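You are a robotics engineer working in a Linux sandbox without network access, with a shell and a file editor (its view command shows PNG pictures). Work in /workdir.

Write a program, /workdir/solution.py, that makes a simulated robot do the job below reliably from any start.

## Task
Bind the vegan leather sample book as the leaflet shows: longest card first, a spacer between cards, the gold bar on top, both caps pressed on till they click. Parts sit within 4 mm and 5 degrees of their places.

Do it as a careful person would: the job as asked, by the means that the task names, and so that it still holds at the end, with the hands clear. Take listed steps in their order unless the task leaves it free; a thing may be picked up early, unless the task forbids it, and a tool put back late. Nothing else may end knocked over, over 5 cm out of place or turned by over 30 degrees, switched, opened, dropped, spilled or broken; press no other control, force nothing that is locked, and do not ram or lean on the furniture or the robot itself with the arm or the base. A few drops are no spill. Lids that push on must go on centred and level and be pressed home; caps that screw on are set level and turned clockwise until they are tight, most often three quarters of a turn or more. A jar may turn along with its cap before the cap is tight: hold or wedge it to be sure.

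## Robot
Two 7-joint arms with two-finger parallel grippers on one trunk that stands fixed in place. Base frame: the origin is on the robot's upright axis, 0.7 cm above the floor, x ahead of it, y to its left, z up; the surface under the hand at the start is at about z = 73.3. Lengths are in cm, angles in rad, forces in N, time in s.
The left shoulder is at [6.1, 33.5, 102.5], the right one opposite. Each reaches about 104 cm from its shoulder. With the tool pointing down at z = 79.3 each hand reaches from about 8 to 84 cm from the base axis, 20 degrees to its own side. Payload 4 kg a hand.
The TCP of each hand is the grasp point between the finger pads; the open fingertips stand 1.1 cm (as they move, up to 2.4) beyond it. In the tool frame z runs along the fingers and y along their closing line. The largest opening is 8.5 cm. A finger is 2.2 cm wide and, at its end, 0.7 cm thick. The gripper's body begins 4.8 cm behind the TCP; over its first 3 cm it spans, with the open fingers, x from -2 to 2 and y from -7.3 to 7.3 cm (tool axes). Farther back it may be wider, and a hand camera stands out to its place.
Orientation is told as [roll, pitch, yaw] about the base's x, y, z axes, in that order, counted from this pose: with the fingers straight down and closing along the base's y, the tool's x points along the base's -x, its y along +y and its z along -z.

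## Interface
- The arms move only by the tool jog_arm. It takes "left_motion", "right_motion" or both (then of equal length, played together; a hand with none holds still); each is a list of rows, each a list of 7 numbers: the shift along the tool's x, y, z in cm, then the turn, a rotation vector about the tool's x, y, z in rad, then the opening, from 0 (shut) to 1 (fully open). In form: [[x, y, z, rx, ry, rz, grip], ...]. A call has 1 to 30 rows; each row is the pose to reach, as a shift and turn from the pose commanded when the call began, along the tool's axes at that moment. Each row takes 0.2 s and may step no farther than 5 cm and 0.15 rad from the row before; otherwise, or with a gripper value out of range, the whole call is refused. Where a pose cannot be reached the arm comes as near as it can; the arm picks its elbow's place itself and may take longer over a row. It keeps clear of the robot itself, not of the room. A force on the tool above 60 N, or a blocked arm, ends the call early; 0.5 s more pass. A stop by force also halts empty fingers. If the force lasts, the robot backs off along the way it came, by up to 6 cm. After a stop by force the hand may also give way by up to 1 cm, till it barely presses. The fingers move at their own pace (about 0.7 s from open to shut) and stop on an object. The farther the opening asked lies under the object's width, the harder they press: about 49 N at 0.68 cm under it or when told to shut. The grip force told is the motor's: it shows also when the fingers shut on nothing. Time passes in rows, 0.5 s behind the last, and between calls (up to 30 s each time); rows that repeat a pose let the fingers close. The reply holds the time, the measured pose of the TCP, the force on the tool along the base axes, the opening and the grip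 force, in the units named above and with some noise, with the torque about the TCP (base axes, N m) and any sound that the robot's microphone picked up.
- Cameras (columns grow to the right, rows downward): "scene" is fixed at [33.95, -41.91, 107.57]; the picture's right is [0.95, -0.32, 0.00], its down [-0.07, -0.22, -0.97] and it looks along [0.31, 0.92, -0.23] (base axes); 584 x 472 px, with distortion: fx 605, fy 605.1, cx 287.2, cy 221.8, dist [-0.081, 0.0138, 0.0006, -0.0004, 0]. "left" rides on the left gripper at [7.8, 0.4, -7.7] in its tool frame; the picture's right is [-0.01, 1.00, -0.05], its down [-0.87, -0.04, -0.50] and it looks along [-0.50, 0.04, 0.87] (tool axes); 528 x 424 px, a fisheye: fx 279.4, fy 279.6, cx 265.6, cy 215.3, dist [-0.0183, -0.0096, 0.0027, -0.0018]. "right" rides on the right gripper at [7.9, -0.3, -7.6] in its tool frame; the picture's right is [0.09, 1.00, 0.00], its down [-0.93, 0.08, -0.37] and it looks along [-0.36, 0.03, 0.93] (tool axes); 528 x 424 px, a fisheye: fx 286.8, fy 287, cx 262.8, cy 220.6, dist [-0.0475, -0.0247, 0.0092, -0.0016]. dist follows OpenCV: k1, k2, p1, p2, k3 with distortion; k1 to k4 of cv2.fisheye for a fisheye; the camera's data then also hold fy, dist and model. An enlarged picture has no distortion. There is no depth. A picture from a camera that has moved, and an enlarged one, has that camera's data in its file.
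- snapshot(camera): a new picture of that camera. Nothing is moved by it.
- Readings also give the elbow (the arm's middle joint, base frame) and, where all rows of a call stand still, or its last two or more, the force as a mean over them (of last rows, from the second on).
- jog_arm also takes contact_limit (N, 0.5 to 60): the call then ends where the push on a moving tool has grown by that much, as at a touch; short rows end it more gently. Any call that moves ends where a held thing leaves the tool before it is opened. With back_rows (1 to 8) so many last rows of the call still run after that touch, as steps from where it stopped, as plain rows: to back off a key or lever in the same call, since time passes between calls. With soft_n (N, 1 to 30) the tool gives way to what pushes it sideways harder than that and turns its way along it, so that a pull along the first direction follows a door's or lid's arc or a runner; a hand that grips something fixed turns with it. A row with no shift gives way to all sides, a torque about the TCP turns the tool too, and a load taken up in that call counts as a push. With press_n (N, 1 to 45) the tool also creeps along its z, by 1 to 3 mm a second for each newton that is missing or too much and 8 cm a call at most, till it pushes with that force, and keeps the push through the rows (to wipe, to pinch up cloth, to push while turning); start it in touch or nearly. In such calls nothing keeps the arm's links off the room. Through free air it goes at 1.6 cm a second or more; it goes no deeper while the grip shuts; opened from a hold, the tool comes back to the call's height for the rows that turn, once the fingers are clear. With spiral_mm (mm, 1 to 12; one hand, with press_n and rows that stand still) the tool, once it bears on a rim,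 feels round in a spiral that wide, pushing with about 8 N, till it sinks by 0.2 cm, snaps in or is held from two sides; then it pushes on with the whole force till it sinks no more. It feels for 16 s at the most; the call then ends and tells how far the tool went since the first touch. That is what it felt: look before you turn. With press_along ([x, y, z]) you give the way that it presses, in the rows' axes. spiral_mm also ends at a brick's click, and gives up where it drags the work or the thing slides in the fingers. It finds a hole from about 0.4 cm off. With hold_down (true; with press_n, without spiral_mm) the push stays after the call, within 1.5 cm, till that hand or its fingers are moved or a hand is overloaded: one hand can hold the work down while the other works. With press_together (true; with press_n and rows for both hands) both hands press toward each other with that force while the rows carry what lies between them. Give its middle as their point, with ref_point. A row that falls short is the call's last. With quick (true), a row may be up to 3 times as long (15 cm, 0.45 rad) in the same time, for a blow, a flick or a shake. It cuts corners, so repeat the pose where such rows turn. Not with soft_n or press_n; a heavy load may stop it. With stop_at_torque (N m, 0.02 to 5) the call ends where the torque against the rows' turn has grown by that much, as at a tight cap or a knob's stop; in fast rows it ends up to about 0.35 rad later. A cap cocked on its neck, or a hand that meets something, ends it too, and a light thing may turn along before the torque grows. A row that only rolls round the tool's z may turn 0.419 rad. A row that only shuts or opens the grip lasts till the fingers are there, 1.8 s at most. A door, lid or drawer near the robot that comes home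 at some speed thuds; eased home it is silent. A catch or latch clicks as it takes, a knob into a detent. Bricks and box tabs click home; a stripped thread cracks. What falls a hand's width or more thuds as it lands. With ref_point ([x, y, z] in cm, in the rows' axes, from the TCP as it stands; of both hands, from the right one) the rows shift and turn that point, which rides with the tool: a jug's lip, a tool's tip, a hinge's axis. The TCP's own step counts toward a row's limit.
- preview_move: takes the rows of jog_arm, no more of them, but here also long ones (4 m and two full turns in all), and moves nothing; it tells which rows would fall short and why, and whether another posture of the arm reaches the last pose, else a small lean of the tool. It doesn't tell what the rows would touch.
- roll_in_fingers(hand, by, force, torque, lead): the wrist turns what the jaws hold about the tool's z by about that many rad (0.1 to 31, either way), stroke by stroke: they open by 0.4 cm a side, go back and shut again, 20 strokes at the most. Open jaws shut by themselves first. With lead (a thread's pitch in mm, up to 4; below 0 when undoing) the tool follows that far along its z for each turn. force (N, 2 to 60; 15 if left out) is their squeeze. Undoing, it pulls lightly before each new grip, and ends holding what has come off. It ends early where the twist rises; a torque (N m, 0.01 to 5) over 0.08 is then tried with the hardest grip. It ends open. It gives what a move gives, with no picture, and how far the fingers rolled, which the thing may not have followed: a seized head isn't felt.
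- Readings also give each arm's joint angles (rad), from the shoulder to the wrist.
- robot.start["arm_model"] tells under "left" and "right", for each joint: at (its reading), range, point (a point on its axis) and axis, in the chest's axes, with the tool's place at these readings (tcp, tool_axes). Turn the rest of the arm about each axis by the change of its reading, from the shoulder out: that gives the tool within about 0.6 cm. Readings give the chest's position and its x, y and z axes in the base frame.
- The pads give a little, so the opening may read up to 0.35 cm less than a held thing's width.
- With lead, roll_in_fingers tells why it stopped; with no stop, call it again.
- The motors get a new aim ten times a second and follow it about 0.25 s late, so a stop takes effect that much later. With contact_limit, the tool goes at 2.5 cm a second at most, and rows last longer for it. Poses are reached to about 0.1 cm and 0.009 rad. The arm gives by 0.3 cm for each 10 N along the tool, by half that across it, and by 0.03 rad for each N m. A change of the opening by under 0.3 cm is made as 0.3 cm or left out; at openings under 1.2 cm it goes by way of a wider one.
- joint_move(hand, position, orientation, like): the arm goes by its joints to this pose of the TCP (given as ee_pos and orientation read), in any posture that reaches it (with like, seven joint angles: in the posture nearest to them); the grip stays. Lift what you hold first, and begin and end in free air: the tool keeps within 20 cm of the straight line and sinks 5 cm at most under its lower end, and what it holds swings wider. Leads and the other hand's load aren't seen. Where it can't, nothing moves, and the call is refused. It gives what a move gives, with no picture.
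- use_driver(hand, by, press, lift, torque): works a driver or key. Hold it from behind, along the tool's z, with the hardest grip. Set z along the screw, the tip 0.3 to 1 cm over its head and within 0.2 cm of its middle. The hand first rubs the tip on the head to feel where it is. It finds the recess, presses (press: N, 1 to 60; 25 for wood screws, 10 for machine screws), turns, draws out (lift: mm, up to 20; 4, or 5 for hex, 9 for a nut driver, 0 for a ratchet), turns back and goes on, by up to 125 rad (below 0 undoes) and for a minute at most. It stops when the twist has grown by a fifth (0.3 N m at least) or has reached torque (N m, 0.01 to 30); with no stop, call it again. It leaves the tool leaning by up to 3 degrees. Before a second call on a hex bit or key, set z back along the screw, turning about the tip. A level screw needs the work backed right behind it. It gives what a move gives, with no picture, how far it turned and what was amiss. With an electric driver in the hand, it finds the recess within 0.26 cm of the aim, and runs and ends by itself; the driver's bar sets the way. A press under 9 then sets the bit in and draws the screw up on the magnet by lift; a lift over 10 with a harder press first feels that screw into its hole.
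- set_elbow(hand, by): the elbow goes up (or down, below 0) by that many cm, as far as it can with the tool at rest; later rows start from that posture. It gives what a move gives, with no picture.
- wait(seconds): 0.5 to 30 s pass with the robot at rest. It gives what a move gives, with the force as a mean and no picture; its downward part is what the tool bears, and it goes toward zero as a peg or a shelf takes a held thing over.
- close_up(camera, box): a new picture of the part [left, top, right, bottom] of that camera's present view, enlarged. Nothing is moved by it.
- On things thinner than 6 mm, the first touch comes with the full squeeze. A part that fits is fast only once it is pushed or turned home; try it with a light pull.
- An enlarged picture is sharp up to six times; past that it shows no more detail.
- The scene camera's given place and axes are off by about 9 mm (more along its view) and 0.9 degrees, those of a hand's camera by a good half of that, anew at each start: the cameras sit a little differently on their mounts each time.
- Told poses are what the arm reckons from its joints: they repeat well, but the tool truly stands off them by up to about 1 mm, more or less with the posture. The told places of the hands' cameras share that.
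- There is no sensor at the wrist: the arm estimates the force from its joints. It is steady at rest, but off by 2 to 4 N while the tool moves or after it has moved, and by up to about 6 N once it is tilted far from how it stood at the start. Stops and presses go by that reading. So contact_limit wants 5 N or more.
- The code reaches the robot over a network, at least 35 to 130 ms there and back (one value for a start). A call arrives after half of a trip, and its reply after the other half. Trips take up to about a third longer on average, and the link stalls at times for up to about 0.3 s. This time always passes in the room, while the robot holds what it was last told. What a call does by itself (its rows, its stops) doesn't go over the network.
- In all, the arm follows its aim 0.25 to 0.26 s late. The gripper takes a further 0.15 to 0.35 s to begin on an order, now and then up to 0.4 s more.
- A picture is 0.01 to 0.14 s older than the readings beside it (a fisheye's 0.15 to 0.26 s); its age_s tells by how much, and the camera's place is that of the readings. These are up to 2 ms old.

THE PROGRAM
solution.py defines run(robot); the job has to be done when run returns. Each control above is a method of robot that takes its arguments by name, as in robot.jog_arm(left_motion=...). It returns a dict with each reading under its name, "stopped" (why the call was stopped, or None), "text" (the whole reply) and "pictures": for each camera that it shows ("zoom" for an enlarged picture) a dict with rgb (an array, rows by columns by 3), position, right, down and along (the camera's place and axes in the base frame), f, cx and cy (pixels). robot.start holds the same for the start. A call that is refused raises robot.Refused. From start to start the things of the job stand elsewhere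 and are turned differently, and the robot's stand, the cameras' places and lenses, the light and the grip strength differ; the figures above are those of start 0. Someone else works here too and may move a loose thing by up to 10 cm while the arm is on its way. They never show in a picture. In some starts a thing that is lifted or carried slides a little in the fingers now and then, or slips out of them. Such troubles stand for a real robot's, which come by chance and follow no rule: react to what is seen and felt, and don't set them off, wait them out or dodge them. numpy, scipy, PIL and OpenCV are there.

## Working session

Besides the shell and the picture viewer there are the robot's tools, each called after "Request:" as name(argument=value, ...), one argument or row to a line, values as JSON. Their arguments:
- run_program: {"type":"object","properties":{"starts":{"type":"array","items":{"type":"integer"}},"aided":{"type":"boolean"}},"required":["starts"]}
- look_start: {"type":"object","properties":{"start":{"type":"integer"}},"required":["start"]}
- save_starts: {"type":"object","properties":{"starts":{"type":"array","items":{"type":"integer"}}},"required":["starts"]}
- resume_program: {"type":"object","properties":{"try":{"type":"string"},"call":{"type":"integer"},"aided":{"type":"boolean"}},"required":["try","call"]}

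Start 0 reads:
clock: 0.0
left_ee_pos: [40.74, 47.62, 108.47]
left_orientation: [0.0, 0.0, 0.0]
left_wrist_force: [0.0, 0.0, 0.0]
left_torque: [0.0, 0.0, 0.0]
left_grip_width: 8.52
left_gripper_force: 0.0
left_joint angles: [0.133, 0.168, 0.646, 1.578, -0.101, 1.429, -2.62]
left_elbow: [13.39, 32.7, 143.9]
right_ee_pos: [37.24, 5.08, 101.17]
right_orientation: [0.0, 0.0, 0.0]
right_wrist_force: [0.0, 0.0, 0.0]
right_torque: [0.0, 0.0, 0.0]
right_grip_width: 8.52
right_gripper_force: 0.1
right_joint angles: [0.895, 0.464, 0.023, 1.361, -0.01, 1.316, 2.271]
right_elbow: [18.2, -18.6, 140.1]
chest position: [-0.02, 0.0, 102.49]
chest axes: [[1.0, 0.0002, 0.0], [-0.0002, 1.0, 0.0], [0.0, 0.0, 1.0]]
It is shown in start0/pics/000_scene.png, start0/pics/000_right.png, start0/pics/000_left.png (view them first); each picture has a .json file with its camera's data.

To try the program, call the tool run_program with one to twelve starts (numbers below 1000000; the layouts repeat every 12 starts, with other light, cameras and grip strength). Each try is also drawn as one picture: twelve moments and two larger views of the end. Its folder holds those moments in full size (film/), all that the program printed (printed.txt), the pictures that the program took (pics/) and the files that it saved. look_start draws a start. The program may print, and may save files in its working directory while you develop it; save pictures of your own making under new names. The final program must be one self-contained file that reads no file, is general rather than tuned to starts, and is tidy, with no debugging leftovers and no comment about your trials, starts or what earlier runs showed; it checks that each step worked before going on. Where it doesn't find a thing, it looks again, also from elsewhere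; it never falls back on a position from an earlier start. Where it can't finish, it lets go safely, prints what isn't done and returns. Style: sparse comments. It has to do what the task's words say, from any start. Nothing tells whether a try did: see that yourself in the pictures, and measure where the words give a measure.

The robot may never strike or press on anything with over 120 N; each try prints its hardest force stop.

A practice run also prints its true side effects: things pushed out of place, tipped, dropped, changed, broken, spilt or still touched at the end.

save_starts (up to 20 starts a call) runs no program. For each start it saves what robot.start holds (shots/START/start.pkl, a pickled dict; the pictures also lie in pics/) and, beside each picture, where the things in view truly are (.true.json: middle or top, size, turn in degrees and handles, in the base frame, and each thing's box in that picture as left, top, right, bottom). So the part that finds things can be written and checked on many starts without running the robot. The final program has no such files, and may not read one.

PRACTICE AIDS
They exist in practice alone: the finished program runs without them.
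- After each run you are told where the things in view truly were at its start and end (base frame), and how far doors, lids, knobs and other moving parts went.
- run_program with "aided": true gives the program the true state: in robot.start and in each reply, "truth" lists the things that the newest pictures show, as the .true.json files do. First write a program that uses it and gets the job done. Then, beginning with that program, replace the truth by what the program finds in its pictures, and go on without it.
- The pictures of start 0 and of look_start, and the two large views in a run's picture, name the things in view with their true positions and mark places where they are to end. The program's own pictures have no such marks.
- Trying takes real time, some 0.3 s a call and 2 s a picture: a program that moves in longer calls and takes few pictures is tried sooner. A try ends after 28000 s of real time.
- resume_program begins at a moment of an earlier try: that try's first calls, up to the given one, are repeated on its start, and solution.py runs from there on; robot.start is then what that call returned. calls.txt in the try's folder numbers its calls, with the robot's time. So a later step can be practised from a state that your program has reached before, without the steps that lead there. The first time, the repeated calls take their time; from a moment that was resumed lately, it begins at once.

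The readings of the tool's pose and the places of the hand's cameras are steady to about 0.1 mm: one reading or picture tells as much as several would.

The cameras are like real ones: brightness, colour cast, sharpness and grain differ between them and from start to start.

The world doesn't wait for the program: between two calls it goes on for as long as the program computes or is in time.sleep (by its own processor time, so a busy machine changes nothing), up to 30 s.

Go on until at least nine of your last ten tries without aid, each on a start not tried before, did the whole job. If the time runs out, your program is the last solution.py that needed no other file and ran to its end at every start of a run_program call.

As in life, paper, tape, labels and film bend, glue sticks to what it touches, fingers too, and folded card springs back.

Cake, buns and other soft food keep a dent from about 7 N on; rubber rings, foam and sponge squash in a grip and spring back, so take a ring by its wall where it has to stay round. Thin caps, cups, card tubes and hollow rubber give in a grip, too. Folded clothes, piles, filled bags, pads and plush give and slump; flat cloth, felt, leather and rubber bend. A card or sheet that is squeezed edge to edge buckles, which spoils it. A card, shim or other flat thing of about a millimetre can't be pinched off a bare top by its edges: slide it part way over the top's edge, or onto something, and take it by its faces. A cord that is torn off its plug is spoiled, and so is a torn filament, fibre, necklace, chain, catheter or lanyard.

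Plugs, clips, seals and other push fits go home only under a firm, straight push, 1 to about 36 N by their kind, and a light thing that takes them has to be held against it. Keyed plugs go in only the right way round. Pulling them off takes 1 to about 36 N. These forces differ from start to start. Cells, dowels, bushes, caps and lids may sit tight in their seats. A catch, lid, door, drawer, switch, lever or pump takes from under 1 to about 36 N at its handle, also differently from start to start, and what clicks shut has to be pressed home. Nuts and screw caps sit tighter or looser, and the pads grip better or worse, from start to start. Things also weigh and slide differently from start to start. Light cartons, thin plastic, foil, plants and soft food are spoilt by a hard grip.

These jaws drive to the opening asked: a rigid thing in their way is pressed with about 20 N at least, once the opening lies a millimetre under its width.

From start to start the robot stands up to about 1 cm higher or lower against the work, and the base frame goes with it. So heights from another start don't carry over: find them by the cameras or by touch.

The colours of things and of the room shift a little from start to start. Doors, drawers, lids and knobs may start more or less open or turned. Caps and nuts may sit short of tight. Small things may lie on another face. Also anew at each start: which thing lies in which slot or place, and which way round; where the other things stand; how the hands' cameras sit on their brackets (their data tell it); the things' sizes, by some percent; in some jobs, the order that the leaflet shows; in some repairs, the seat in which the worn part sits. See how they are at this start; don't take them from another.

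```bash
cd /workdir; ls -laR . | head -50; cat start0/pics/*.json; nproc; free -g; python3 -c "import cv2, scipy, numpy; print(cv2.__version__, scipy.__version__, numpy.__version__)"
```

```text
.:
total 16
drwxr-xr-x  4 agent agent 4096 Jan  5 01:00 .
drwxr-xr-x 22 root  root  4096 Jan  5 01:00 ..
drwxr-xr-x  2 agent agent 4096 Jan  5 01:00 pics
drwxr-xr-x  3 agent agent 4096 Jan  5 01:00 start0

./pics:
total 8
drwxr-xr-x 2 agent agent 4096 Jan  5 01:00 .
drwxr-xr-x 4 agent agent 4096 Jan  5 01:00 ..

./start0:
total 12
drwxr-xr-x 3 agent agent 4096 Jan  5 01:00 .
drwxr-xr-x 4 agent agent 4096 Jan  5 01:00 ..
drwxr-xr-x 2 agent agent 4096 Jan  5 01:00 pics

./start0/pics:
total 1092
drwxr-xr-x 2 agent agent   4096 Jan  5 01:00 .
drwxr-xr-x 3 agent agent   4096 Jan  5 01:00 ..
-rw-r--r-- 1 agent agent    271 Jan  1  1970 000_left.json
-rw-r--r-- 1 agent agent 361003 Jan  1  1970 000_left.png
-rw-r--r-- 1 agent agent    273 Jan  1  1970 000_right.json
-rw-r--r-- 1 agent agent 353418 Jan  1  1970 000_right.png
-rw-r--r-- 1 agent agent    274 Jan  1  1970 000_scene.json
-rw-r--r-- 1 agent agent 375070 Jan  1  1970 000_scene.png
{"position": [32.95, 48.06, 115.96], "right": [0.0115, 0.9987, 0.05], "down": [0.8659, -0.035, 0.4991], "along": [0.5002, 0.0376, -0.8651], "f": 279.4, "cx": 265.6, "cy": 215.3, "fy": 279.6, "dist": [-0.0183, -0.0096, 0.0027, -0.0018], "model": "fisheye", "age_s": 0.242}{"position": [29.32, 4.68, 108.75], "right": [-0.0889, 0.9961, -0.0012], "down": [0.9269, 0.0831, 0.366], "along": [0.3646, 0.0314, -0.9306], "f": 286.8, "cx": 262.8, "cy": 220.6, "fy": 287.0, "dist": [-0.0475, -0.0247, 0.0092, -0.0016], "model": "fisheye", "age_s": 0.238}{"position": [33.95, -41.91, 107.57], "right": [0.949, -0.3154, 0.0], "down": [-0.0734, -0.2208, -0.9726], "along":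 [0.3068, 0.9229, -0.2327], "f": 605.0, "cx": 287.2, "cy": 221.8, "fy": 605.1, "dist": [-0.081, 0.0138, 0.0006, -0.0004, 0], "model": "radial", "age_s": 0.027}2
               total        used        free      shared  buff/cache   available
Mem:               3           0           3           0           0           3
Swap:              0           0           0
4.12.0 1.16.1 2.3.5
```

View /workdir/start0/pics/000_scene.png

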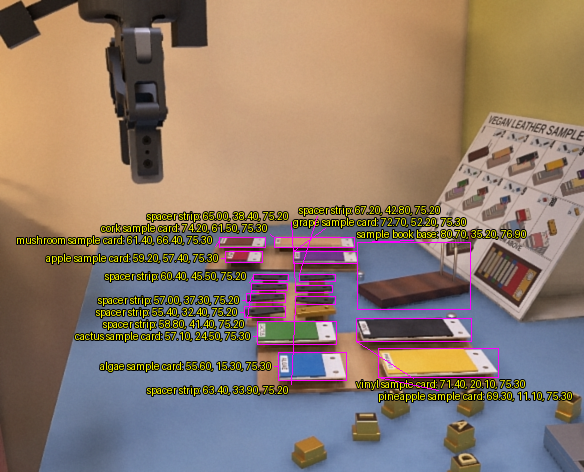

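View /workdir/start0/pics/000_right.png

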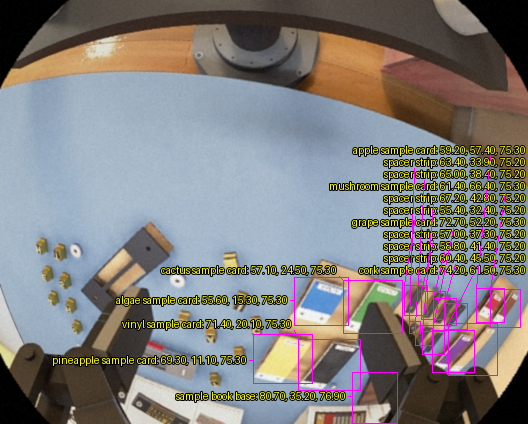

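View /workdir/start0/pics/000_left.png

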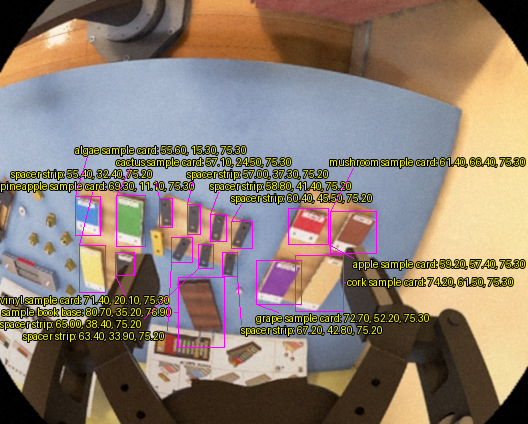

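Request:
save_starts(
  starts=[0,1,2,3,4,5,6,7,8,9,10,11],
)

```text
shots/0: start.pkl, pics/000_scene.true.json, pics/000_right.true.json, pics/000_left.true.json
shots/1: start.pkl, pics/000_scene.true.json, pics/000_right.true.json, pics/000_left.true.json
shots/2: start.pkl, pics/000_scene.true.json, pics/000_right.true.json, pics/000_left.true.json
shots/3: start.pkl, pics/000_scene.true.json, pics/000_right.true.json, pics/000_left.true.json
shots/4: start.pkl, pics/000_scene.true.json, pics/000_right.true.json, pics/000_left.true.json
shots/5: start.pkl, pics/000_scene.true.json, pics/000_right.true.json, pics/000_left.true.json
shots/6: start.pkl, pics/000_scene.true.json, pics/000_right.true.json, pics/000_left.true.json
shots/7: start.pkl, pics/000_scene.true.json, pics/000_right.true.json, pics/000_left.true.json
shots/8: start.pkl, pics/000_scene.true.json, pics/000_right.true.json, pics/000_left.true.json
shots/9: start.pkl, pics/000_scene.true.json, pics/000_right.true.json, pics/000_left.true.json
shots/10: start.pkl, pics/000_scene.true.json, pics/000_right.true.json, pics/000_left.true.json
shots/11: start.pkl, pics/000_scene.true.json, pics/000_right.true.json, pics/000_left.true.json
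```

```bash
cd /workdir; ls -la shots/0 shots/0/pics; cat shots/0/pics/000_scene.true.json; echo; python3 -c "
import pickle
d=pickle.load(open('shots/0/start.pkl','rb'))
for k,v in d.items():
    if k=='pictures':
        for c,p in v.items(): print(c,{a:(b if a!='rgb' else b.shape) for a,b in p.items()})
    else: print(k,':',v)
"
```

```text
shots/0:
total 2140
drwxr-xr-x  3 agent agent    4096 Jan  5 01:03 .
drwxr-xr-x 14 agent agent    4096 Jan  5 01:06 ..
drwxr-xr-x  2 agent agent    4096 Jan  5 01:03 pics
-rw-r--r--  1 agent agent 2175128 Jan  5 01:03 start.pkl

shots/0/pics:
total 1080
drwxr-xr-x 2 agent agent   4096 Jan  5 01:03 .
drwxr-xr-x 3 agent agent   4096 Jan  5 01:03 ..
-rw-r--r-- 1 agent agent    271 Jan  1  1970 000_left.json
-rw-r--r-- 1 agent agent 358612 Jan  1  1970 000_left.png
-rw-r--r-- 1 agent agent   2697 Jan  1  1970 000_left.true.json
-rw-r--r-- 1 agent agent    273 Jan  1  1970 000_right.json
-rw-r--r-- 1 agent agent 342548 Jan  1  1970 000_right.png
-rw-r--r-- 1 agent agent   2699 Jan  1  1970 000_right.true.json
-rw-r--r-- 1 agent agent    274 Jan  1  1970 000_scene.json
-rw-r--r-- 1 agent agent 366020 Jan  1  1970 000_scene.png
-rw-r--r-- 1 agent agent   2699 Jan  1  1970 000_scene.true.json
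{"time_s": 0.0, "things": [{"name": "sample book base", "centre": [80.7, 35.2, 76.9], "size": [7.1, 16.3, 7.3], "yaw": -86.0, "tilt": 0, "foot_top_z": [73.3, 80.6], "box": [357, 242, 470, 309]}, {"name": "cork sample card", "centre": [74.2, 61.5, 75.3], "size": [5.5, 15.0, 0.5], "yaw": -111.0, "tilt": 0, "foot_top_z": [75.1, 75.6], "box": [274, 237, 354, 247]}, {"name": "spacer strip", "centre": [60.4, 45.5, 75.2], "size": [5.5, 2.0, 0.3], "yaw": -23.0, "tilt": 0, "foot_top_z": [75.1, 75.4], "box": [253, 274, 288, 280]}, {"name": "vinyl sample card", "centre": [71.4, 20.1, 75.3], "size": [5.5, 13.7, 0.5], "yaw": -107.0, "tilt": 0, "foot_top_z": [75.1, 75.6], "box": [356, 318, 471, 341]}, {"name": "spacer strip", "centre": [58.8, 41.4, 75.2], "size": [5.5, 2.0, 0.3], "yaw": -16.0, "tilt": 0, "foot_top_z": [75.1, 75.4], "box": [251, 283, 287, 290]}, {"name": "pineapple sample card", "centre": [69.3, 11.1, 75.3], "size": [5.5, 12.4, 0.5], "yaw": -107.0, "tilt": 0, "foot_top_z": [75.1, 75.6], "box": [378, 348, 498, 377]}, {"name": "spacer strip", "centre": [57.0, 37.3, 75.2], "size": [5.5, 2.0, 0.3], "yaw": -11.0, "tilt": 0, "foot_top_z": [75.1, 75.4], "box": [246, 293, 285, 302]}, {"name": "grape sample card", "centre": [72.7, 52.2, 75.3], "size": [5.5, 11.1, 0.5], "yaw": -111.0, "tilt": 0, "foot_top_z": [75.1, 75.6], "box": [293, 251, 357, 263]}, {"name": "spacer strip", "centre": [55.4, 32.4, 75.2], "size": [5.5, 2.0, 0.3], "yaw": 174.0, "tilt": 0, "foot_top_z": [75.1, 75.4], "box": [244, 306, 285, 317]}, {"name": "cactus sample card", "centre": [57.1, 24.5, 75.3], "size": [5.5, 9.8, 0.5], "yaw": -107.0, "tilt": 0, "foot_top_z": [75.1, 75.6], "box": [257, 321, 336, 344]}, {"name": "spacer strip", "centre": [67.2, 42.8, 75.2], "size": [5.5, 2.0, 0.3], "yaw": -12.0, "tilt":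 0, "foot_top_z": [75.1, 75.4], "box": [299, 274, 335, 281]}, {"name": "mushroom sample card", "centre": [61.4, 66.4, 75.3], "size": [5.5, 8.6, 0.5], "yaw": -111.0, "tilt": 0, "foot_top_z": [75.1, 75.6], "box": [219, 237, 265, 247]}, {"name": "spacer strip", "centre": [65.0, 38.4, 75.2], "size": [5.5, 2.0, 0.3], "yaw": 164.0, "tilt": 0, "foot_top_z": [75.1, 75.4], "box": [295, 285, 332, 292]}, {"name": "algae sample card", "centre": [55.6, 15.3, 75.3], "size": [5.5, 7.3, 0.5], "yaw": -107.0, "tilt": 0, "foot_top_z": [75.1, 75.6], "box": [278, 352, 346, 380]}, {"name": "spacer strip", "centre": [63.4, 33.9, 75.2], "size": [5.5, 2.0, 0.3], "yaw": 147.0, "tilt": 0, "foot_top_z": [75.1, 75.4], "box": [295, 296, 335, 304]}, {"name": "apple sample card", "centre": [59.2, 57.4, 75.3], "size": [5.5, 6.0, 0.5], "yaw": -111.0, "tilt": 0, "foot_top_z": [75.1, 75.6], "box": [225, 251, 262, 262]}]}
stopped : None
text : clock: 0.0
left_ee_pos: [40.74, 47.62, 108.47]
left_orientation: [0.0, 0.0, 0.0]
left_wrist_force: [0.0, 0.0, 0.0]
left_torque: [0.0, 0.0, 0.0]
left_grip_width: 8.52
left_gripper_force: 0.0
left_joint angles: [0.133, 0.168, 0.646, 1.578, -0.101, 1.429, -2.62]
left_elbow: [13.39, 32.7, 143.9]
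right_ee_pos: [37.24, 5.08, 101.17]
right_orientation: [0.0, 0.0, 0.0]
right_wrist_force: [0.0, 0.0, 0.0]
right_torque: [0.0, 0.0, 0.0]
right_grip_width: 8.52
right_gripper_force: 0.1
right_joint angles: [0.895, 0.464, 0.023, 1.361, -0.01, 1.316, 2.271]
right_elbow: [18.2, -18.6, 140.1]
chest position: [-0.02, 0.0, 102.49]
chest axes: [[1.0, 0.0002, 0.0], [-0.0002, 1.0, 0.0], [0.0, 0.0, 1.0]]
clock : 0.0
left_ee_pos : [40.74, 47.62, 108.47]
left_orientation : [0.0, 0.0, 0.0]
left_wrist_force : [0.0, 0.0, 0.0]
left_torque : [0.0, 0.0, 0.0]
left_grip_width : 8.52
left_gripper_force : 0.0
left_joint angles : [0.133, 0.168, 0.646, 1.578, -0.101, 1.429, -2.62]
left_elbow : [13.39, 32.7, 143.9]
right_ee_pos : [37.24, 5.08, 101.17]
right_orientation : [0.0, 0.0, 0.0]
right_wrist_force : [0.0, 0.0, 0.0]
right_torque : [0.0, 0.0, 0.0]
right_grip_width : 8.52
right_gripper_force : 0.1
right_joint angles : [0.895, 0.464, 0.023, 1.361, -0.01, 1.316, 2.271]
right_elbow : [18.2, -18.6, 140.1]
chest position : [-0.02, 0.0, 102.49]
chest axes : [[1.0, 0.0002, 0.0], [-0.0002, 1.0, 0.0], [0.0, 0.0, 1.0]]
scene {'position': array([ 33.95, -41.91, 107.57]), 'right': array([ 0.949 , -0.3154,  0.    ]), 'down': array([-0.0734, -0.2208, -0.9726]), 'along': array([ 0.3068,  0.9229, -0.2327]), 'f': 605.0, 'cx': 287.2, 'cy': 221.8, 'fy': 605.1, 'dist': array([-0.081 ,  0.0138,  0.0006, -0.0004,  0.    ]), 'model': 'radial', 'age_s': 0.027, 'rgb': (472, 584, 3)}
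right {'position': array([ 29.32,   4.68, 108.75]), 'right': array([-0.0889,  0.9961, -0.0012]), 'down': array([0.9269, 0.0831, 0.366 ]), 'along': array([ 0.3646,  0.0314, -0.9306]), 'f': 286.8, 'cx': 262.8, 'cy': 220.6, 'fy': 287.0, 'dist': array([-0.0475, -0.0247,  0.0092, -0.0016]), 'model': 'fisheye', 'age_s': 0.238, 'rgb': (424, 528, 3)}
left {'position': array([ 32.95,  48.06, 115.96]), 'right': array([0.0115, 0.9987, 0.05  ]), 'down': array([ 0.8659, -0.035 ,  0.4991]), 'along': array([ 0.5002,  0.0376, -0.8651]), 'f': 279.4, 'cx': 265.6, 'cy': 215.3, 'fy': 279.6, 'dist': array([-0.0183, -0.0096,  0.0027, -0.0018]), 'model': 'fisheye', 'age_s': 0.242, 'rgb': (424, 528, 3)}
arm_model : {'left': {'at': [0.13195, 0.16842, 0.64612, 1.57743, -0.10158, 1.43012, -2.62061], 'range': [[-3.05433, 3.05433], [-2.19911, 2.19911], [-3.05433, 3.05433], [0.03491, 2.53073], [-3.05433, 3.05433], [-2.04204, 2.04204], [-3.05433, 3.05433]], 'point': [[6.0, 33.0, -12.84], [6.07, 33.53, 0.0], [9.65, 33.7, 20.74], [13.45, 32.68, 41.42], [31.65, 42.41, 38.43], [40.75, 47.62, 36.94], [40.76, 47.61, 20.19]], 'axis': [[0.0, 0.0, -1.0], [0.1316, 0.9913, 0.0], [0.1661, -0.0221, 0.9859], [-0.4833, 0.8696, 0.1009], [0.8584, 0.4933, -0.1404], [-0.4982, 0.8671, 0.0005], [-0.0004, 0.0003, -1.0]], 'slides': [False, False, False, False, False, False, False], 'tcp': [40.75, 47.62, 5.99], 'tool_axes': [[-1.0, -0.0005, 0.0004], [-0.0005, 1.0, 0.0003], [-0.0004, 0.0003, -1.0]]}, 'right': {'at': [0.89448, 0.46461, 0.02251, 1.36205, -0.01047, 1.31615, 2.26998], 'range': [[-3.05433, 3.05433], [-2.19911, 2.19911], [-3.05433, 3.05433], [0.03491, 2.53073], [-3.05433, 3.05433], [-2.04204, 2.04204], [-3.05433, 3.05433]], 'point': [[6.0, -33.0, -12.84], [6.42, -33.34, 0.0], [12.82, -26.38, 18.81], [18.23, -18.62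, 37.61], [30.71, -2.78, 32.33], [37.3, 5.08, 29.65], [37.27, 5.08, 12.9]], 'axis': [[0.0, 0.0, 1.0], [-0.7799, 0.6259, 0.0], [-0.2804, -0.3495, -0.894], [-0.7671, 0.6414, -0.0101], [-0.6225, -0.7406, 0.253], [-0.7654, 0.6435, 0.0001], [0.0008, 0.0009, 1.0]], 'slides': [False, False, False, False, False, False, False], 'tcp': [37.26, 5.06, -1.3], 'tool_axes': [[-1.0, -0.0001, 0.0008], [-0.0001, 1.0, -0.0009], [-0.0008, -0.0009, -1.0]]}}
```

```bash
cd /workdir; mkdir -p tmp; cat > tmp/mont.py <<'E'
import pickle,cv2,numpy as np
for cam in ['scene','left','right']:
    ims=[pickle.load(open(f'shots/{s}/start.pkl','rb'))['pictures'][cam]['rgb'][:,:,::-1].copy() for s in range(12)]
    for i,im in enumerate(ims): cv2.putText(im,str(i),(10,30),0,1,(0,0,255),2)
    print([im.shape for im in ims])
    M=np.vstack([np.hstack(ims[i*3:i*3+3]) for i in range(4)])
    cv2.imwrite(f'tmp/m_{cam}.png',M)
E
python3 tmp/mont.py
```

```text
[(472, 584, 3), (472, 584, 3), (472, 584, 3), (472, 584, 3), (472, 584, 3), (472, 584, 3), (472, 584, 3), (472, 584, 3), (472, 584, 3), (472, 584, 3), (472, 584, 3), (472, 584, 3)]
[(424, 528, 3), (424, 528, 3), (424, 528, 3), (424, 528, 3), (424, 528, 3), (424, 528, 3), (424, 528, 3), (424, 528, 3), (424, 528, 3), (424, 528, 3), (424, 528, 3), (424, 528, 3)]
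[(424, 528, 3), (424, 528, 3), (424, 528, 3), (424, 528, 3), (424, 528, 3), (424, 528, 3), (424, 528, 3), (424, 528, 3), (424, 528, 3), (424, 528, 3), (424, 528, 3), (424, 528, 3)]
```

View /workdir/tmp/m_scene.png

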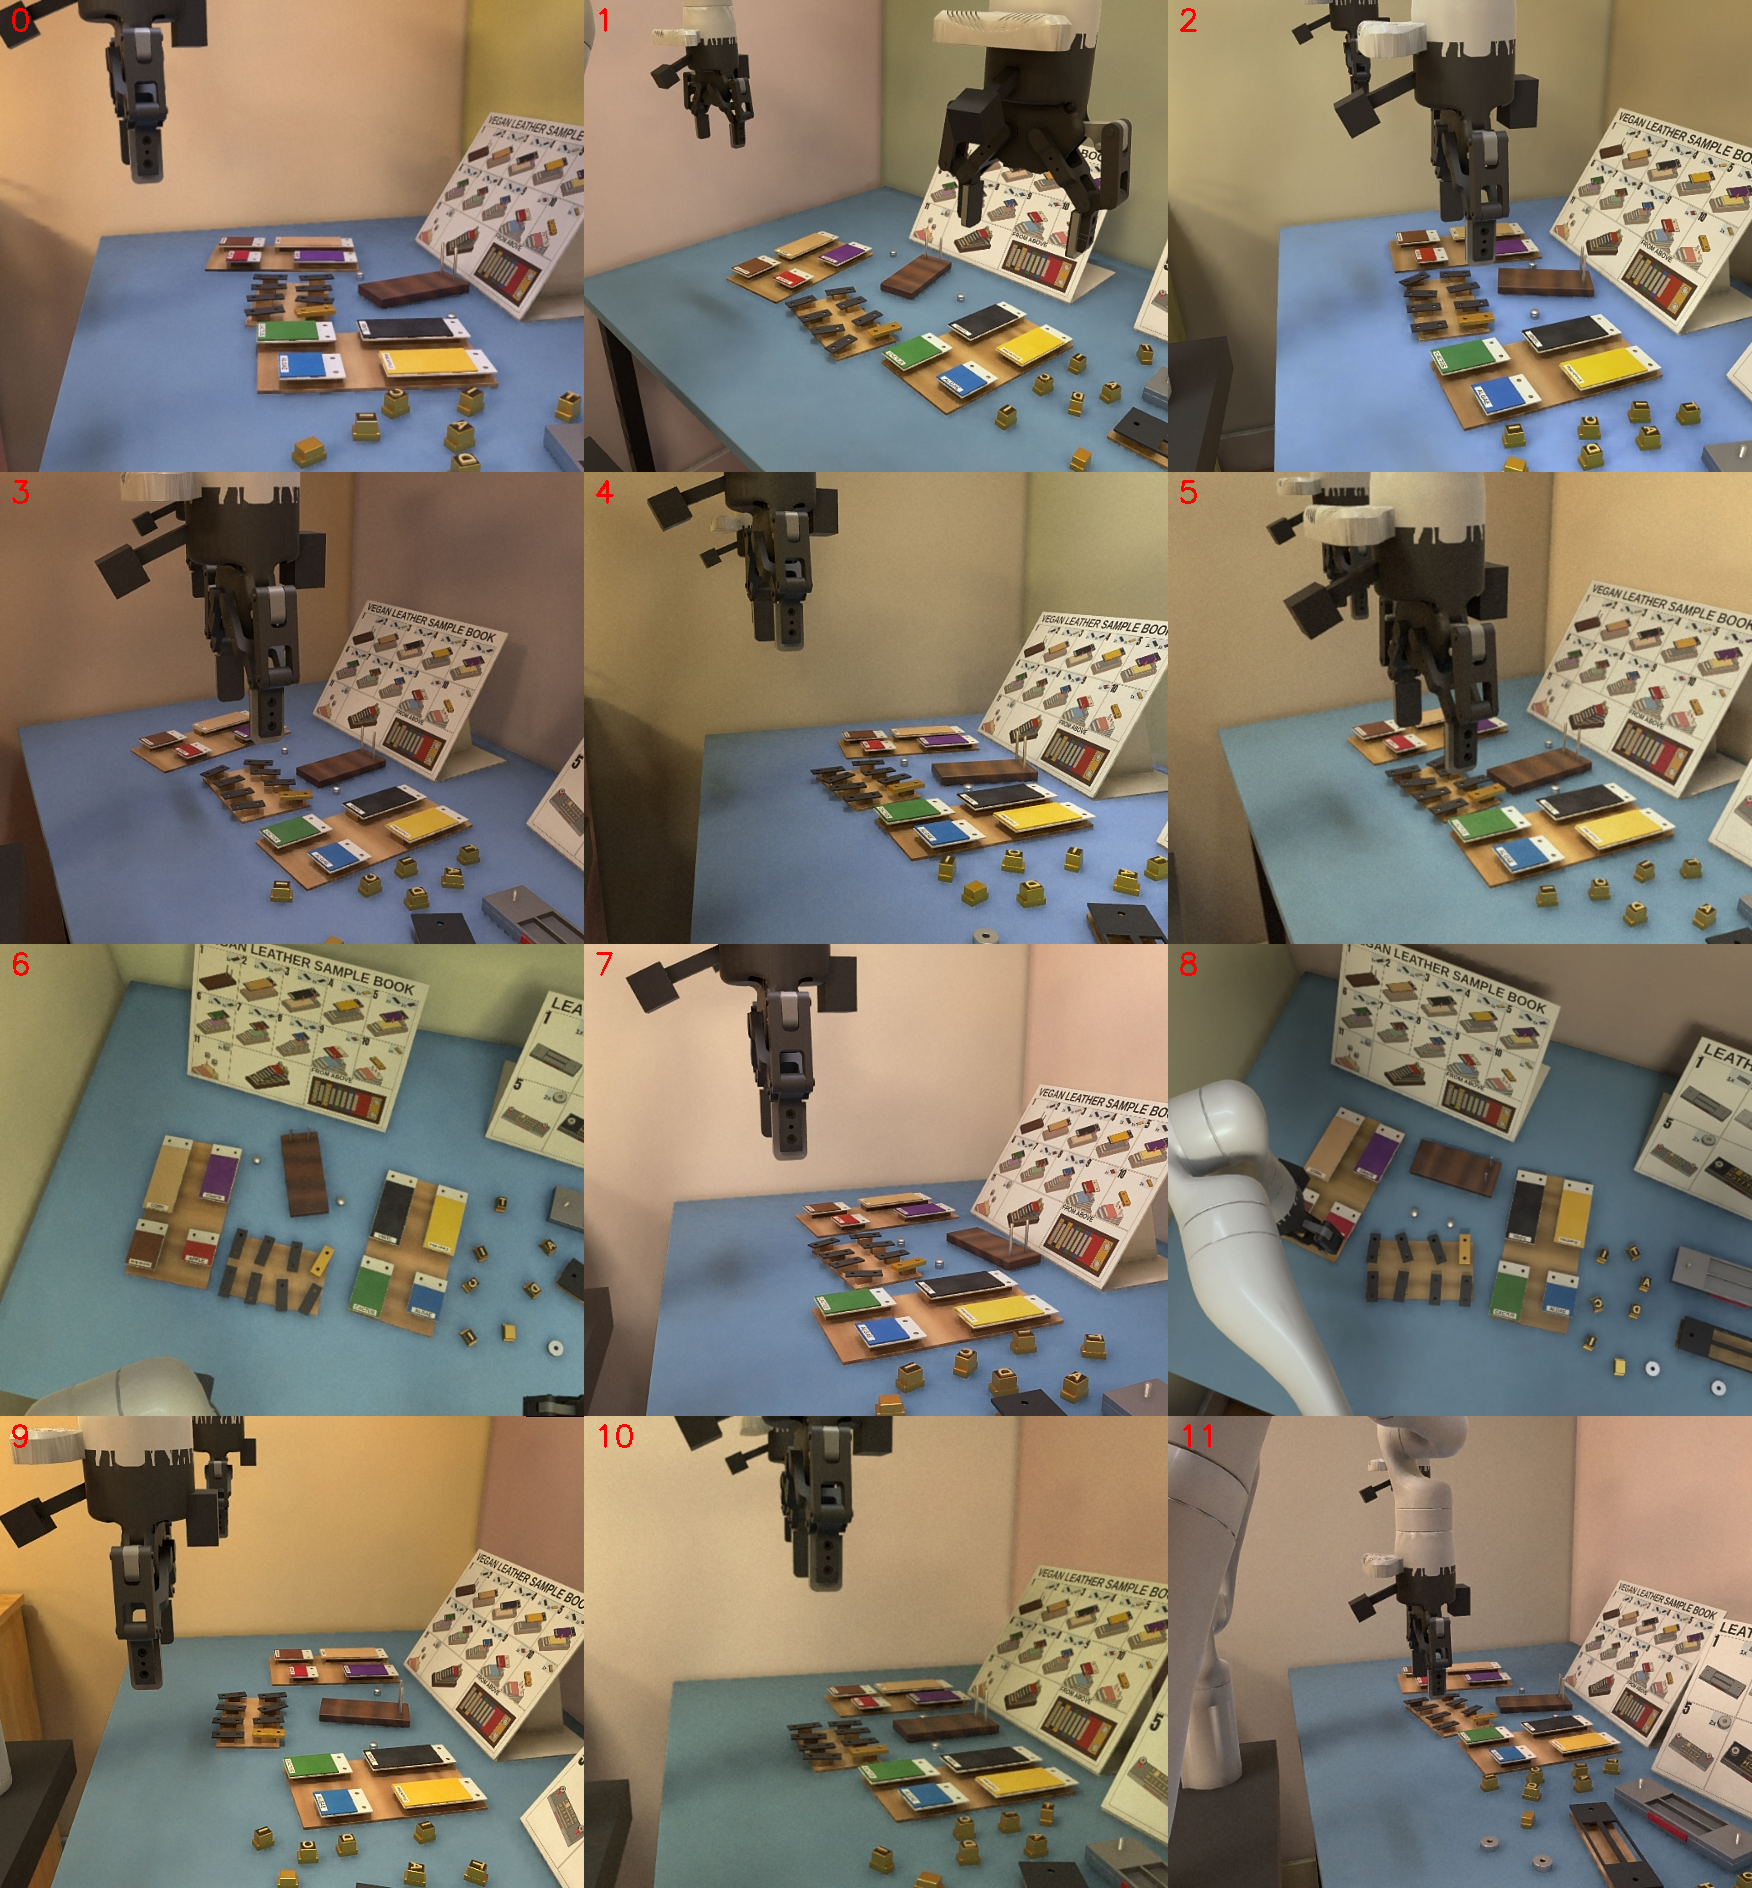

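View /workdir/tmp/m_left.png

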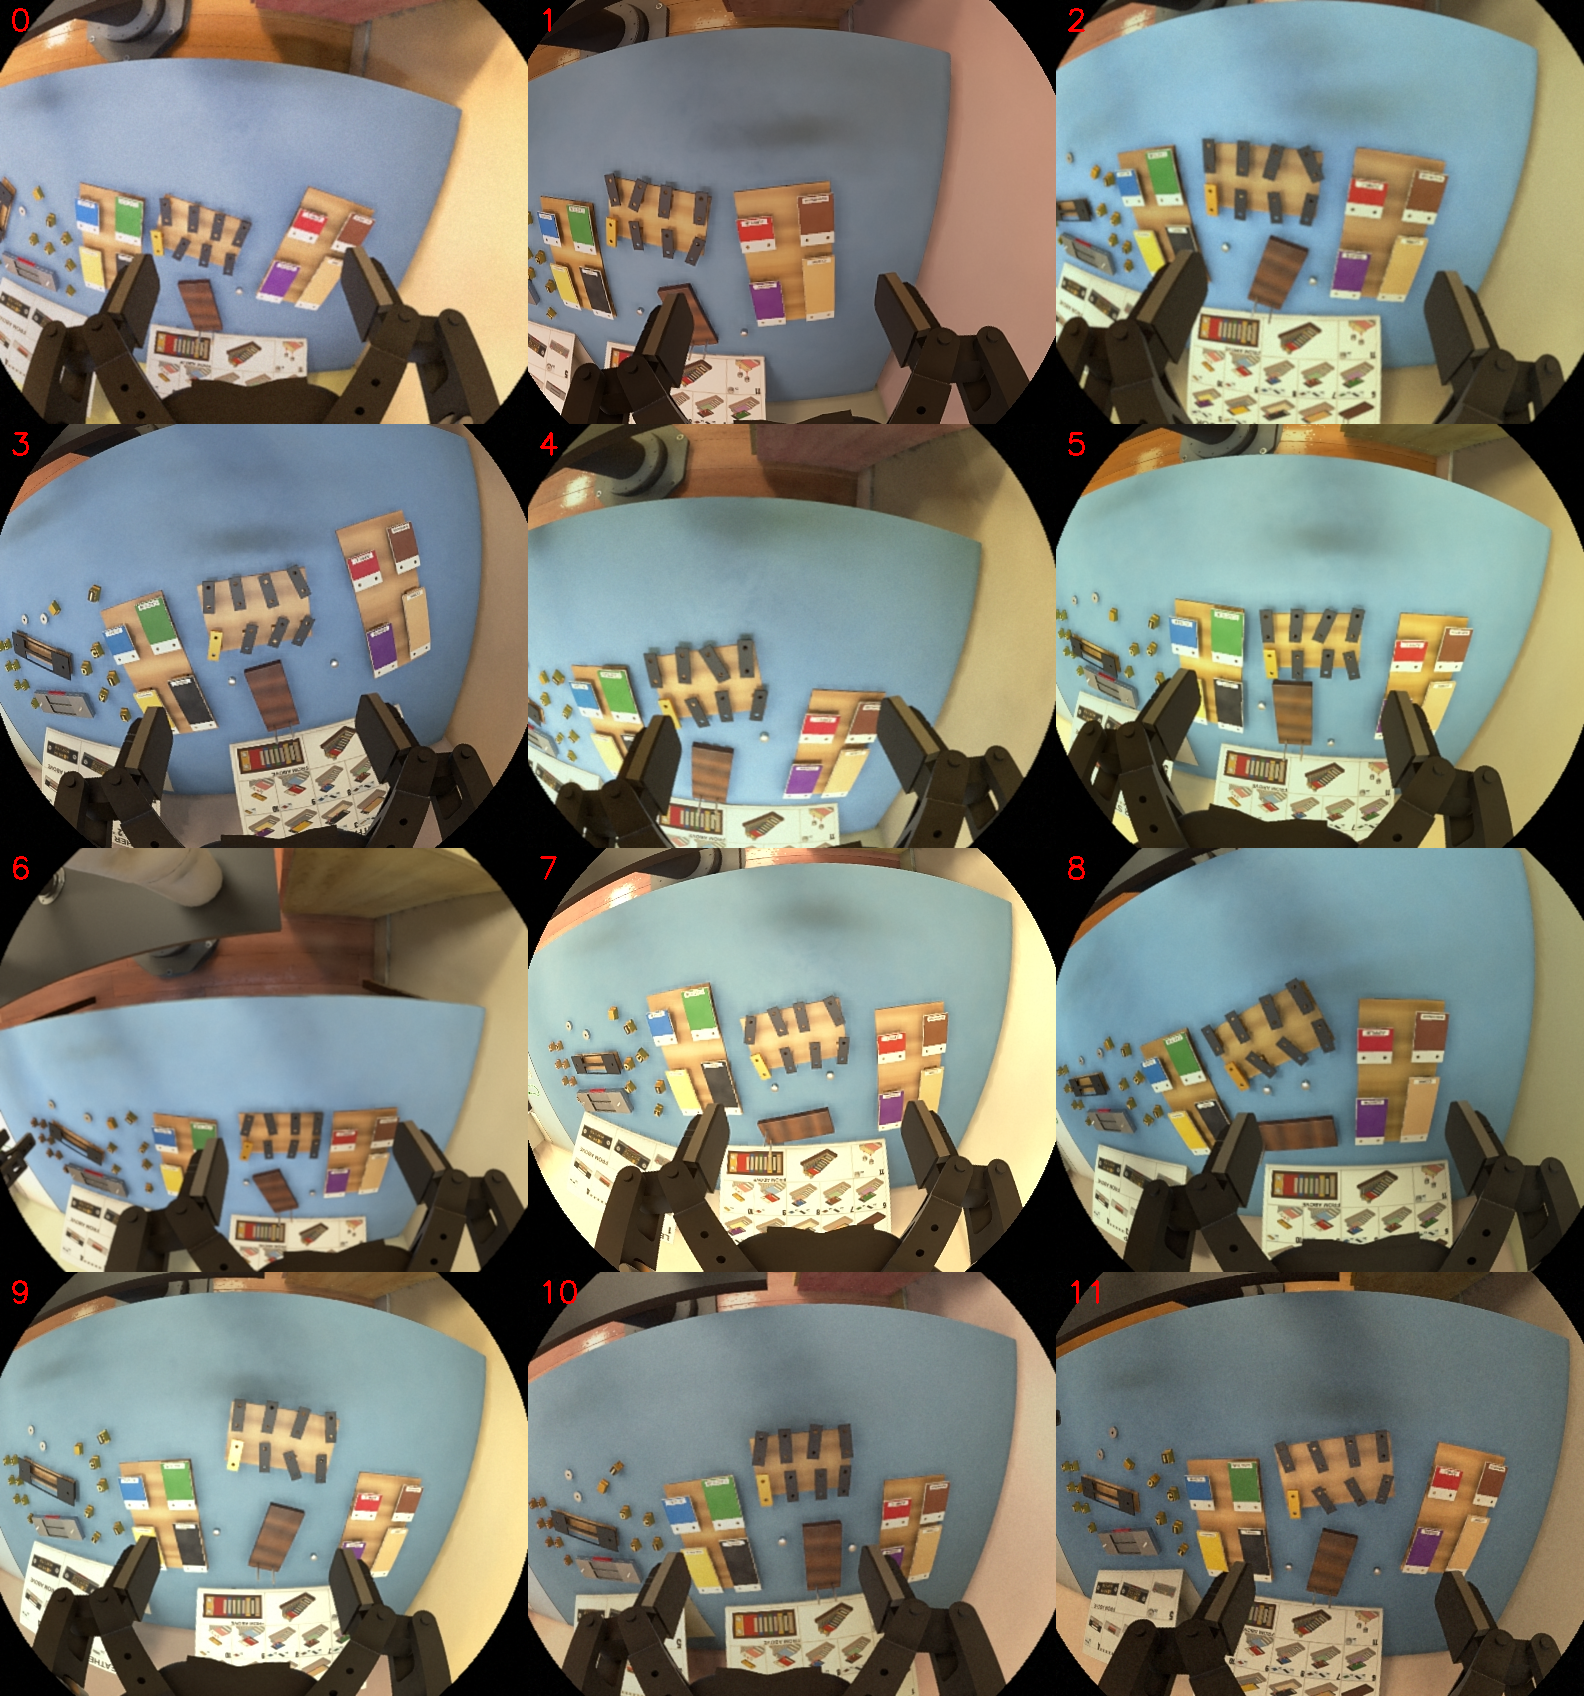

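```bash
cd /workdir; cat > tmp/t.py <<'E'
import pickle,json,numpy as np
for s in range(12):
    d=pickle.load(open(f'shots/{s}/start.pkl','rb'))
    T={}
    for c in ['scene','left','right']:
        for t in json.load(open(f'shots/{s}/pics/000_{c}.true.json'))['things']:
            T[(t['name'],tuple(t['centre']))]=t
    print('==',s,'L',d['left_ee_pos'],d['left_orientation'],'R',d['right_ee_pos'],d['right_orientation'],'chest',d['chest position'], len(T))
    print('  ',' | '.join(f"{t['name'].split()[0]} {t['centre'][0]},{t['centre'][1]} {t['size'][1]} {t['yaw']:.0f}" for t in T.values() if 'spacer' not in t['name']))
    print('  ',[ (t['size'],t['foot_top_z']) for t in list(T.values())[:3]], set(t['name'] for t in T.values() if 'card' not in t['name']))
E
python3 tmp/t.py
```

```text
== 0 L [40.74, 47.62, 108.47] [0.0, 0.0, 0.0] R [37.24, 5.08, 101.17] [0.0, 0.0, 0.0] chest [-0.02, 0.0, 102.49] 16
   sample 80.7,35.2 16.3 -86 | cork 74.2,61.5 15.0 -111 | vinyl 71.4,20.1 13.7 -107 | pineapple 69.3,11.1 12.4 -107 | grape 72.7,52.2 11.1 -111 | cactus 57.1,24.5 9.8 -107 | mushroom 61.4,66.4 8.6 -111 | algae 55.6,15.3 7.3 -107 | apple 59.2,57.4 6.0 -111
   [([7.1, 16.3, 7.3], [73.3, 80.6]), ([5.5, 15.0, 0.5], [75.1, 75.6]), ([5.5, 2.0, 0.3], [75.1, 75.4])] {'sample book base', 'spacer strip'}
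== 1 L [48.69, 59.6, 104.18] [0.002, 0.002, -0.002] R [37.55, 2.68, 107.8] [0.0, -0.003, 0.0] chest [-0.01, 0.01, 102.48] 16
   sample 76.3,41.0 15.4 -83 | cork 71.2,65.7 14.1 -89 | vinyl 69.9,22.0 12.9 -103 | pineapple 68.4,13.1 11.7 -103 | grape 73.3,56.7 10.5 -89 | cactus 55.6,25.3 9.3 -103 | mushroom 57.8,65.4 8.1 -89 | algae 54.8,16.3 6.9 -103 | apple 59.2,56.4 5.7 -89
   [([6.7, 15.4, 6.9], [74.7, 81.5]), ([5.2, 14.1, 0.5], [76.3, 76.8]), ([5.2, 1.9, 0.3], [76.4, 76.6])] {'sample book base', 'spacer strip'}
== 2 L [41.26, 57.79, 108.58] [0.0, 0.0, 0.0] R [45.41, 6.99, 105.55] [0.0, 0.0, 0.0] chest [-0.0, -0.0, 102.47] 16
   sample 71.7,49.5 17.2 -109 | cork 67.7,73.0 15.7 -93 | vinyl 68.8,31.6 14.4 -84 | pineapple 70.4,22.3 13.0 -84 | grape 69.3,63.5 11.7 -93 | cactus 52.1,29.9 10.3 -84 | mushroom 52.4,73.7 9.0 -93 | algae 54.4,20.7 7.6 -84 | apple 53.3,64.3 6.3 -93
   [([7.4, 17.2, 7.7], [73.5, 81.2]), ([5.8, 15.7, 0.5], [75.4, 75.9]), ([5.8, 2.1, 0.3], [75.2, 75.5])] {'sample book base', 'spacer strip'}
== 3 L [45.45, 48.85, 107.39] [0.002, -0.003, -0.002] R [37.53, 2.85, 106.6] [0.002, -0.002, 0.0] chest [0.02, -0.03, 102.49] 16
   sample 69.3,52.2 15.4 -75 | cork 55.6,79.7 14.1 -70 | vinyl 69.6,37.0 12.9 -78 | pineapple 72.1,28.9 11.7 -78 | grape 60.5,72.5 10.5 -70 | cactus 53.4,33.6 9.3 -78 | mushroom 41.4,74.4 8.0 -70 | algae 56.5,25.6 6.8 -78 | apple 45.6,67.0 5.6 -70
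   [([6.7, 15.4, 6.9], [74.1, 80.9]), ([5.2, 14.1, 0.5], [75.7, 76.2]), ([5.2, 1.9, 0.3], [75.9, 76.2])] {'sample book base', 'spacer strip'}
== 4 L [45.36, 50.05, 103.02] [0.0, 0.0, 0.0] R [37.37, 4.2, 104.35] [0.003, 0.002, -0.002] chest [0.02, 0.01, 102.48] 16
   sample 81.1,36.5 17.6 -105 | cork 83.8,63.4 16.1 -101 | vinyl 76.6,23.3 14.7 -93 | pineapple 76.9,14.8 13.3 -93 | grape 84.1,54.6 12.0 -101 | cactus 60.9,24.2 10.6 -93 | mushroom 69.6,66.2 9.2 -101 | algae 61.7,15.5 7.8 -93 | apple 69.2,57.5 6.5 -101
   [([7.6, 17.6, 7.9], [74.4, 82.3]), ([5.9, 16.1, 0.6], [76.0, 76.6]), ([5.9, 2.1, 0.3], [76.0, 76.3])] {'sample book base', 'spacer strip'}
== 5 L [43.57, 45.08, 105.8] [0.0, 0.0, 0.0] R [37.23, 5.44, 103.47] [0.0, 0.0, 0.0] chest [0.0, -0.0, 102.47] 16
   sample 75.2,43.6 17.5 -86 | cork 71.0,72.6 16.0 -86 | vinyl 74.3,30.0 14.7 -94 | pineapple 74.3,21.2 13.3 -94 | grape 73.7,64.1 11.9 -86 | cactus 57.9,31.2 10.6 -94 | mushroom 56.0,71.6 9.2 -86 | algae 58.6,22.4 7.8 -94 | apple 57.9,63.0 6.4 -86
   [([7.6, 17.5, 7.8], [73.5, 81.4]), ([5.9, 16.0, 0.6], [75.4, 75.9]), ([5.9, 2.1, 0.3], [75.3, 75.6])] {'sample book base', 'spacer strip'}
== 6 L [29.38, 45.72, 108.96] [0.0, 0.0, 0.0] R [37.43, 3.54, 99.66] [0.0, 0.0, 0.0] chest [-0.01, 0.0, 102.47] 16
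   sample 74.8,40.9 16.0 -75 | cork 70.9,65.2 14.6 -93 | vinyl 70.4,24.3 13.4 -100 | pineapple 69.5,15.0 12.1 -100 | grape 72.4,55.8 10.9 -93 | cactus 55.7,26.8 9.6 -100 | mushroom 57.3,65.9 8.4 -93 | algae 55.4,17.4 7.1 -100 | apple 58.1,56.5 5.9 -93
   [([6.9, 16.0, 7.2], [73.8, 80.9]), ([5.4, 14.6, 0.5], [75.4, 75.9]), ([5.4, 1.9, 0.3], [75.4, 75.7])] {'sample book base', 'spacer strip'}
== 7 L [42.95, 48.93, 109.53] [-0.002, 0.0, 0.0] R [37.55, 2.26, 102.8] [0.0, 0.0, 0.0] chest [0.0, 0.0, 102.49] 16
   sample 76.4,45.9 16.1 -165 | cork 68.5,75.3 14.7 -81 | vinyl 65.5,31.1 13.5 -85 | pineapple 66.9,22.0 12.2 -85 | grape 71.9,66.6 10.9 -81 | cactus 49.2,29.7 9.7 -85 | mushroom 53.7,73.0 8.4 -81 | algae 51.3,20.7 7.2 -85 | apple 56.4,64.2 5.9 -81
   [([7.0, 16.1, 7.2], [73.8, 81.0]), ([5.4, 14.7, 0.5], [75.5, 76.0]), ([5.4, 1.9, 0.3], [75.4, 75.7])] {'sample book base', 'spacer strip'}
== 8 L [44.15, 60.9, 106.69] [0.0, 0.0, 0.0] R [37.57, 1.71, 105.66] [0.0, 0.0, -0.002] chest [-0.0, -0.0, 102.48] 16
   sample 71.4,50.2 15.9 -175 | cork 67.0,73.2 14.6 -93 | vinyl 69.1,35.5 13.3 -80 | pineapple 71.3,27.1 12.1 -80 | grape 68.5,64.5 10.8 -93 | cactus 53.9,32.8 9.6 -80 | mushroom 52.8,73.9 8.3 -93 | algae 56.6,24.5 7.1 -80 | apple 53.7,65.2 5.8 -93
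   [([6.9, 15.9, 7.1], [75.0, 82.1]), ([5.4, 14.6, 0.5], [76.6, 77.1]), ([5.4, 1.9, 0.3], [76.7, 77.0])] {'sample book base', 'spacer strip'}
== 9 L [42.14, 46.4, 109.36] [0.0, 0.0, 0.0] R [37.63, 0.61, 107.22] [0.0, -0.002, 0.002] chest [0.01, -0.01, 102.47] 16
   sample 66.9,51.9 15.9 -103 | cork 70.0,78.5 14.6 -91 | vinyl 70.2,34.6 13.3 -85 | pineapple 71.8,25.0 12.1 -85 | grape 71.6,68.8 10.8 -91 | cactus 55.7,33.2 9.6 -85 | mushroom 56.6,78.7 8.3 -91 | algae 57.9,23.7 7.1 -85 | apple 57.7,69.0 5.9 -91
   [([6.9, 15.9, 7.1], [73.7, 80.9]), ([5.4, 14.6, 0.5], [75.4, 75.9]), ([5.4, 1.9, 0.3], [75.3, 75.6])] {'sample book base', 'spacer strip'}
== 10 L [41.34, 47.1, 109.08] [0.0, -0.002, 0.002] R [37.48, 3.44, 108.2] [0.002, 0.0, 0.0] chest [-0.01, -0.01, 102.49] 16
   sample 68.4,55.4 17.3 -86 | cork 70.0,79.2 15.8 -86 | vinyl 69.3,38.4 14.5 -84 | pineapple 70.8,29.7 13.1 -84 | grape 72.5,70.5 11.8 -86 | cactus 54.5,37.0 10.4 -84 | mushroom 56.4,78.2 9.1 -86 | algae 56.6,28.3 7.7 -84 | apple 58.2,69.5 6.4 -86
   [([7.5, 17.3, 7.7], [74.5, 82.3]), ([5.8, 15.8, 0.6], [76.2, 76.7]), ([5.8, 2.1, 0.3], [76.2, 76.5])] {'sample book base', 'spacer strip'}
== 11 L [44.54, 47.45, 109.99] [0.0, -0.002, 0.0] R [37.19, 5.41, 96.89] [-0.002, 0.0, 0.002] chest [0.01, -0.02, 102.47] 16
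   sample 70.0,46.5 15.5 -101 | cork 64.7,73.6 14.2 -96 | vinyl 68.6,31.7 13.0 -87 | pineapple 69.6,22.4 11.8 -87 | grape 65.5,64.0 10.6 -96 | cactus 53.9,31.0 9.4 -87 | mushroom 51.3,75.1 8.1 -96 | algae 55.5,21.7 6.9 -87 | apple 51.4,65.6 5.7 -96
   [([6.7, 15.5, 6.9], [74.5, 81.5]), ([5.2, 14.2, 0.5], [76.4, 76.8]), ([5.2, 1.9, 0.3], [76.2, 76.5])] {'sample book base', 'spacer strip'}
```

```bash
cd /workdir; cat > solution.py <<'E'
import numpy as np, cv2, pickle, time
from scipy.spatial.transform import Rotation as Rot
R0=np.diag([-1.,1,-1])
def Rof(o): return Rot.from_euler('xyz',o).as_matrix()@R0
class Arm:
    def __init__(s,robot,hand):
        s.r=robot;s.h=hand;s.last=robot.start
        s.p=np.array(robot.start[hand+'_ee_pos']);s.R=Rof(robot.start[hand+'_orientation']);s.g=1.0
    def go(s,p,R=None,g=None,step=3.0,**kw):
        R=s.R if R is None else R; g=s.g if g is None else g
        p=np.array(p,float)
        d=s.R.T@(p-s.p); rv=Rot.from_matrix(s.R.T@R).as_rotvec()
        n=int(max(1,np.ceil(np.linalg.norm(d)/step),np.ceil(np.linalg.norm(rv)/0.13)))
        rows=[list(d*k/n)+list(rv*k/n)+[g] for k in range(1,n+1)]
        t=time.time()
        r=s.r.jog_arm(**{s.h+'_motion':rows},**kw)
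        print('go',p,time.time()-t,r[s.h+'_ee_pos'],r[s.h+'_orientation'],r['stopped'],list(r['pictures']))
        s.p=p;s.R=R;s.g=g;s.last=r
        return r
def run(robot):
    out={}
    L=Arm(robot,'left')
    r=robot.close_up(camera='scene',box=[410,100,584,330]); print(r['text']); out['leaf']=dict(r['pictures']['zoom'])
    r=robot.close_up(camera='scene',box=[340,230,480,330]); out['base']=dict(r['pictures']['zoom'])
    r=robot.close_up(camera='scene',box=[230,260,350,350]); out['sp']=dict(r['pictures']['zoom'])
    r=L.go([70,40,100],Rof([0,-0.5,0])); print(r['text'])
    r=robot.snapshot(camera='left'); print(r['text']); out['a']=dict(r['pictures']['left'])
    r=robot.close_up(camera='left',box=[130,60,400,280]); print(r['text']); out['az']=dict(r['pictures']['zoom'])
    print({k:v for k,v in out['az'].items() if k!='rgb'},out['az']['rgb'].shape)
    r=L.go([78,38,88],Rof([0,0,0]))
    r=robot.snapshot(camera='left'); out['b']=dict(r['pictures']['left'])
    r=L.go([63,38,82],Rof([0,0,0]))
    r=robot.snapshot(camera='left'); out['c']=dict(r['pictures']['left'])
    r=robot.close_up(camera='left',box=[130,60,400,280]); out['cz']=dict(r['pictures']['zoom'])
    r=L.go([62,60,82],Rof([0,0,0]))
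    r=robot.snapshot(camera='left'); out['d']=dict(r['pictures']['left'])
    r=robot.close_up(camera='left',box=[130,60,400,280]); out['dz']=dict(r['pictures']['zoom'])
    r=robot.preview_move(left_motion=[[-25,-25,0,0,0,0,1],[-30,-25,0,0,0,0,1],[-35,-25,0,0,0,0,1]]); print(r)
    pickle.dump(out,open('ex.pkl','wb'))
E
```

```text
(no output)
```

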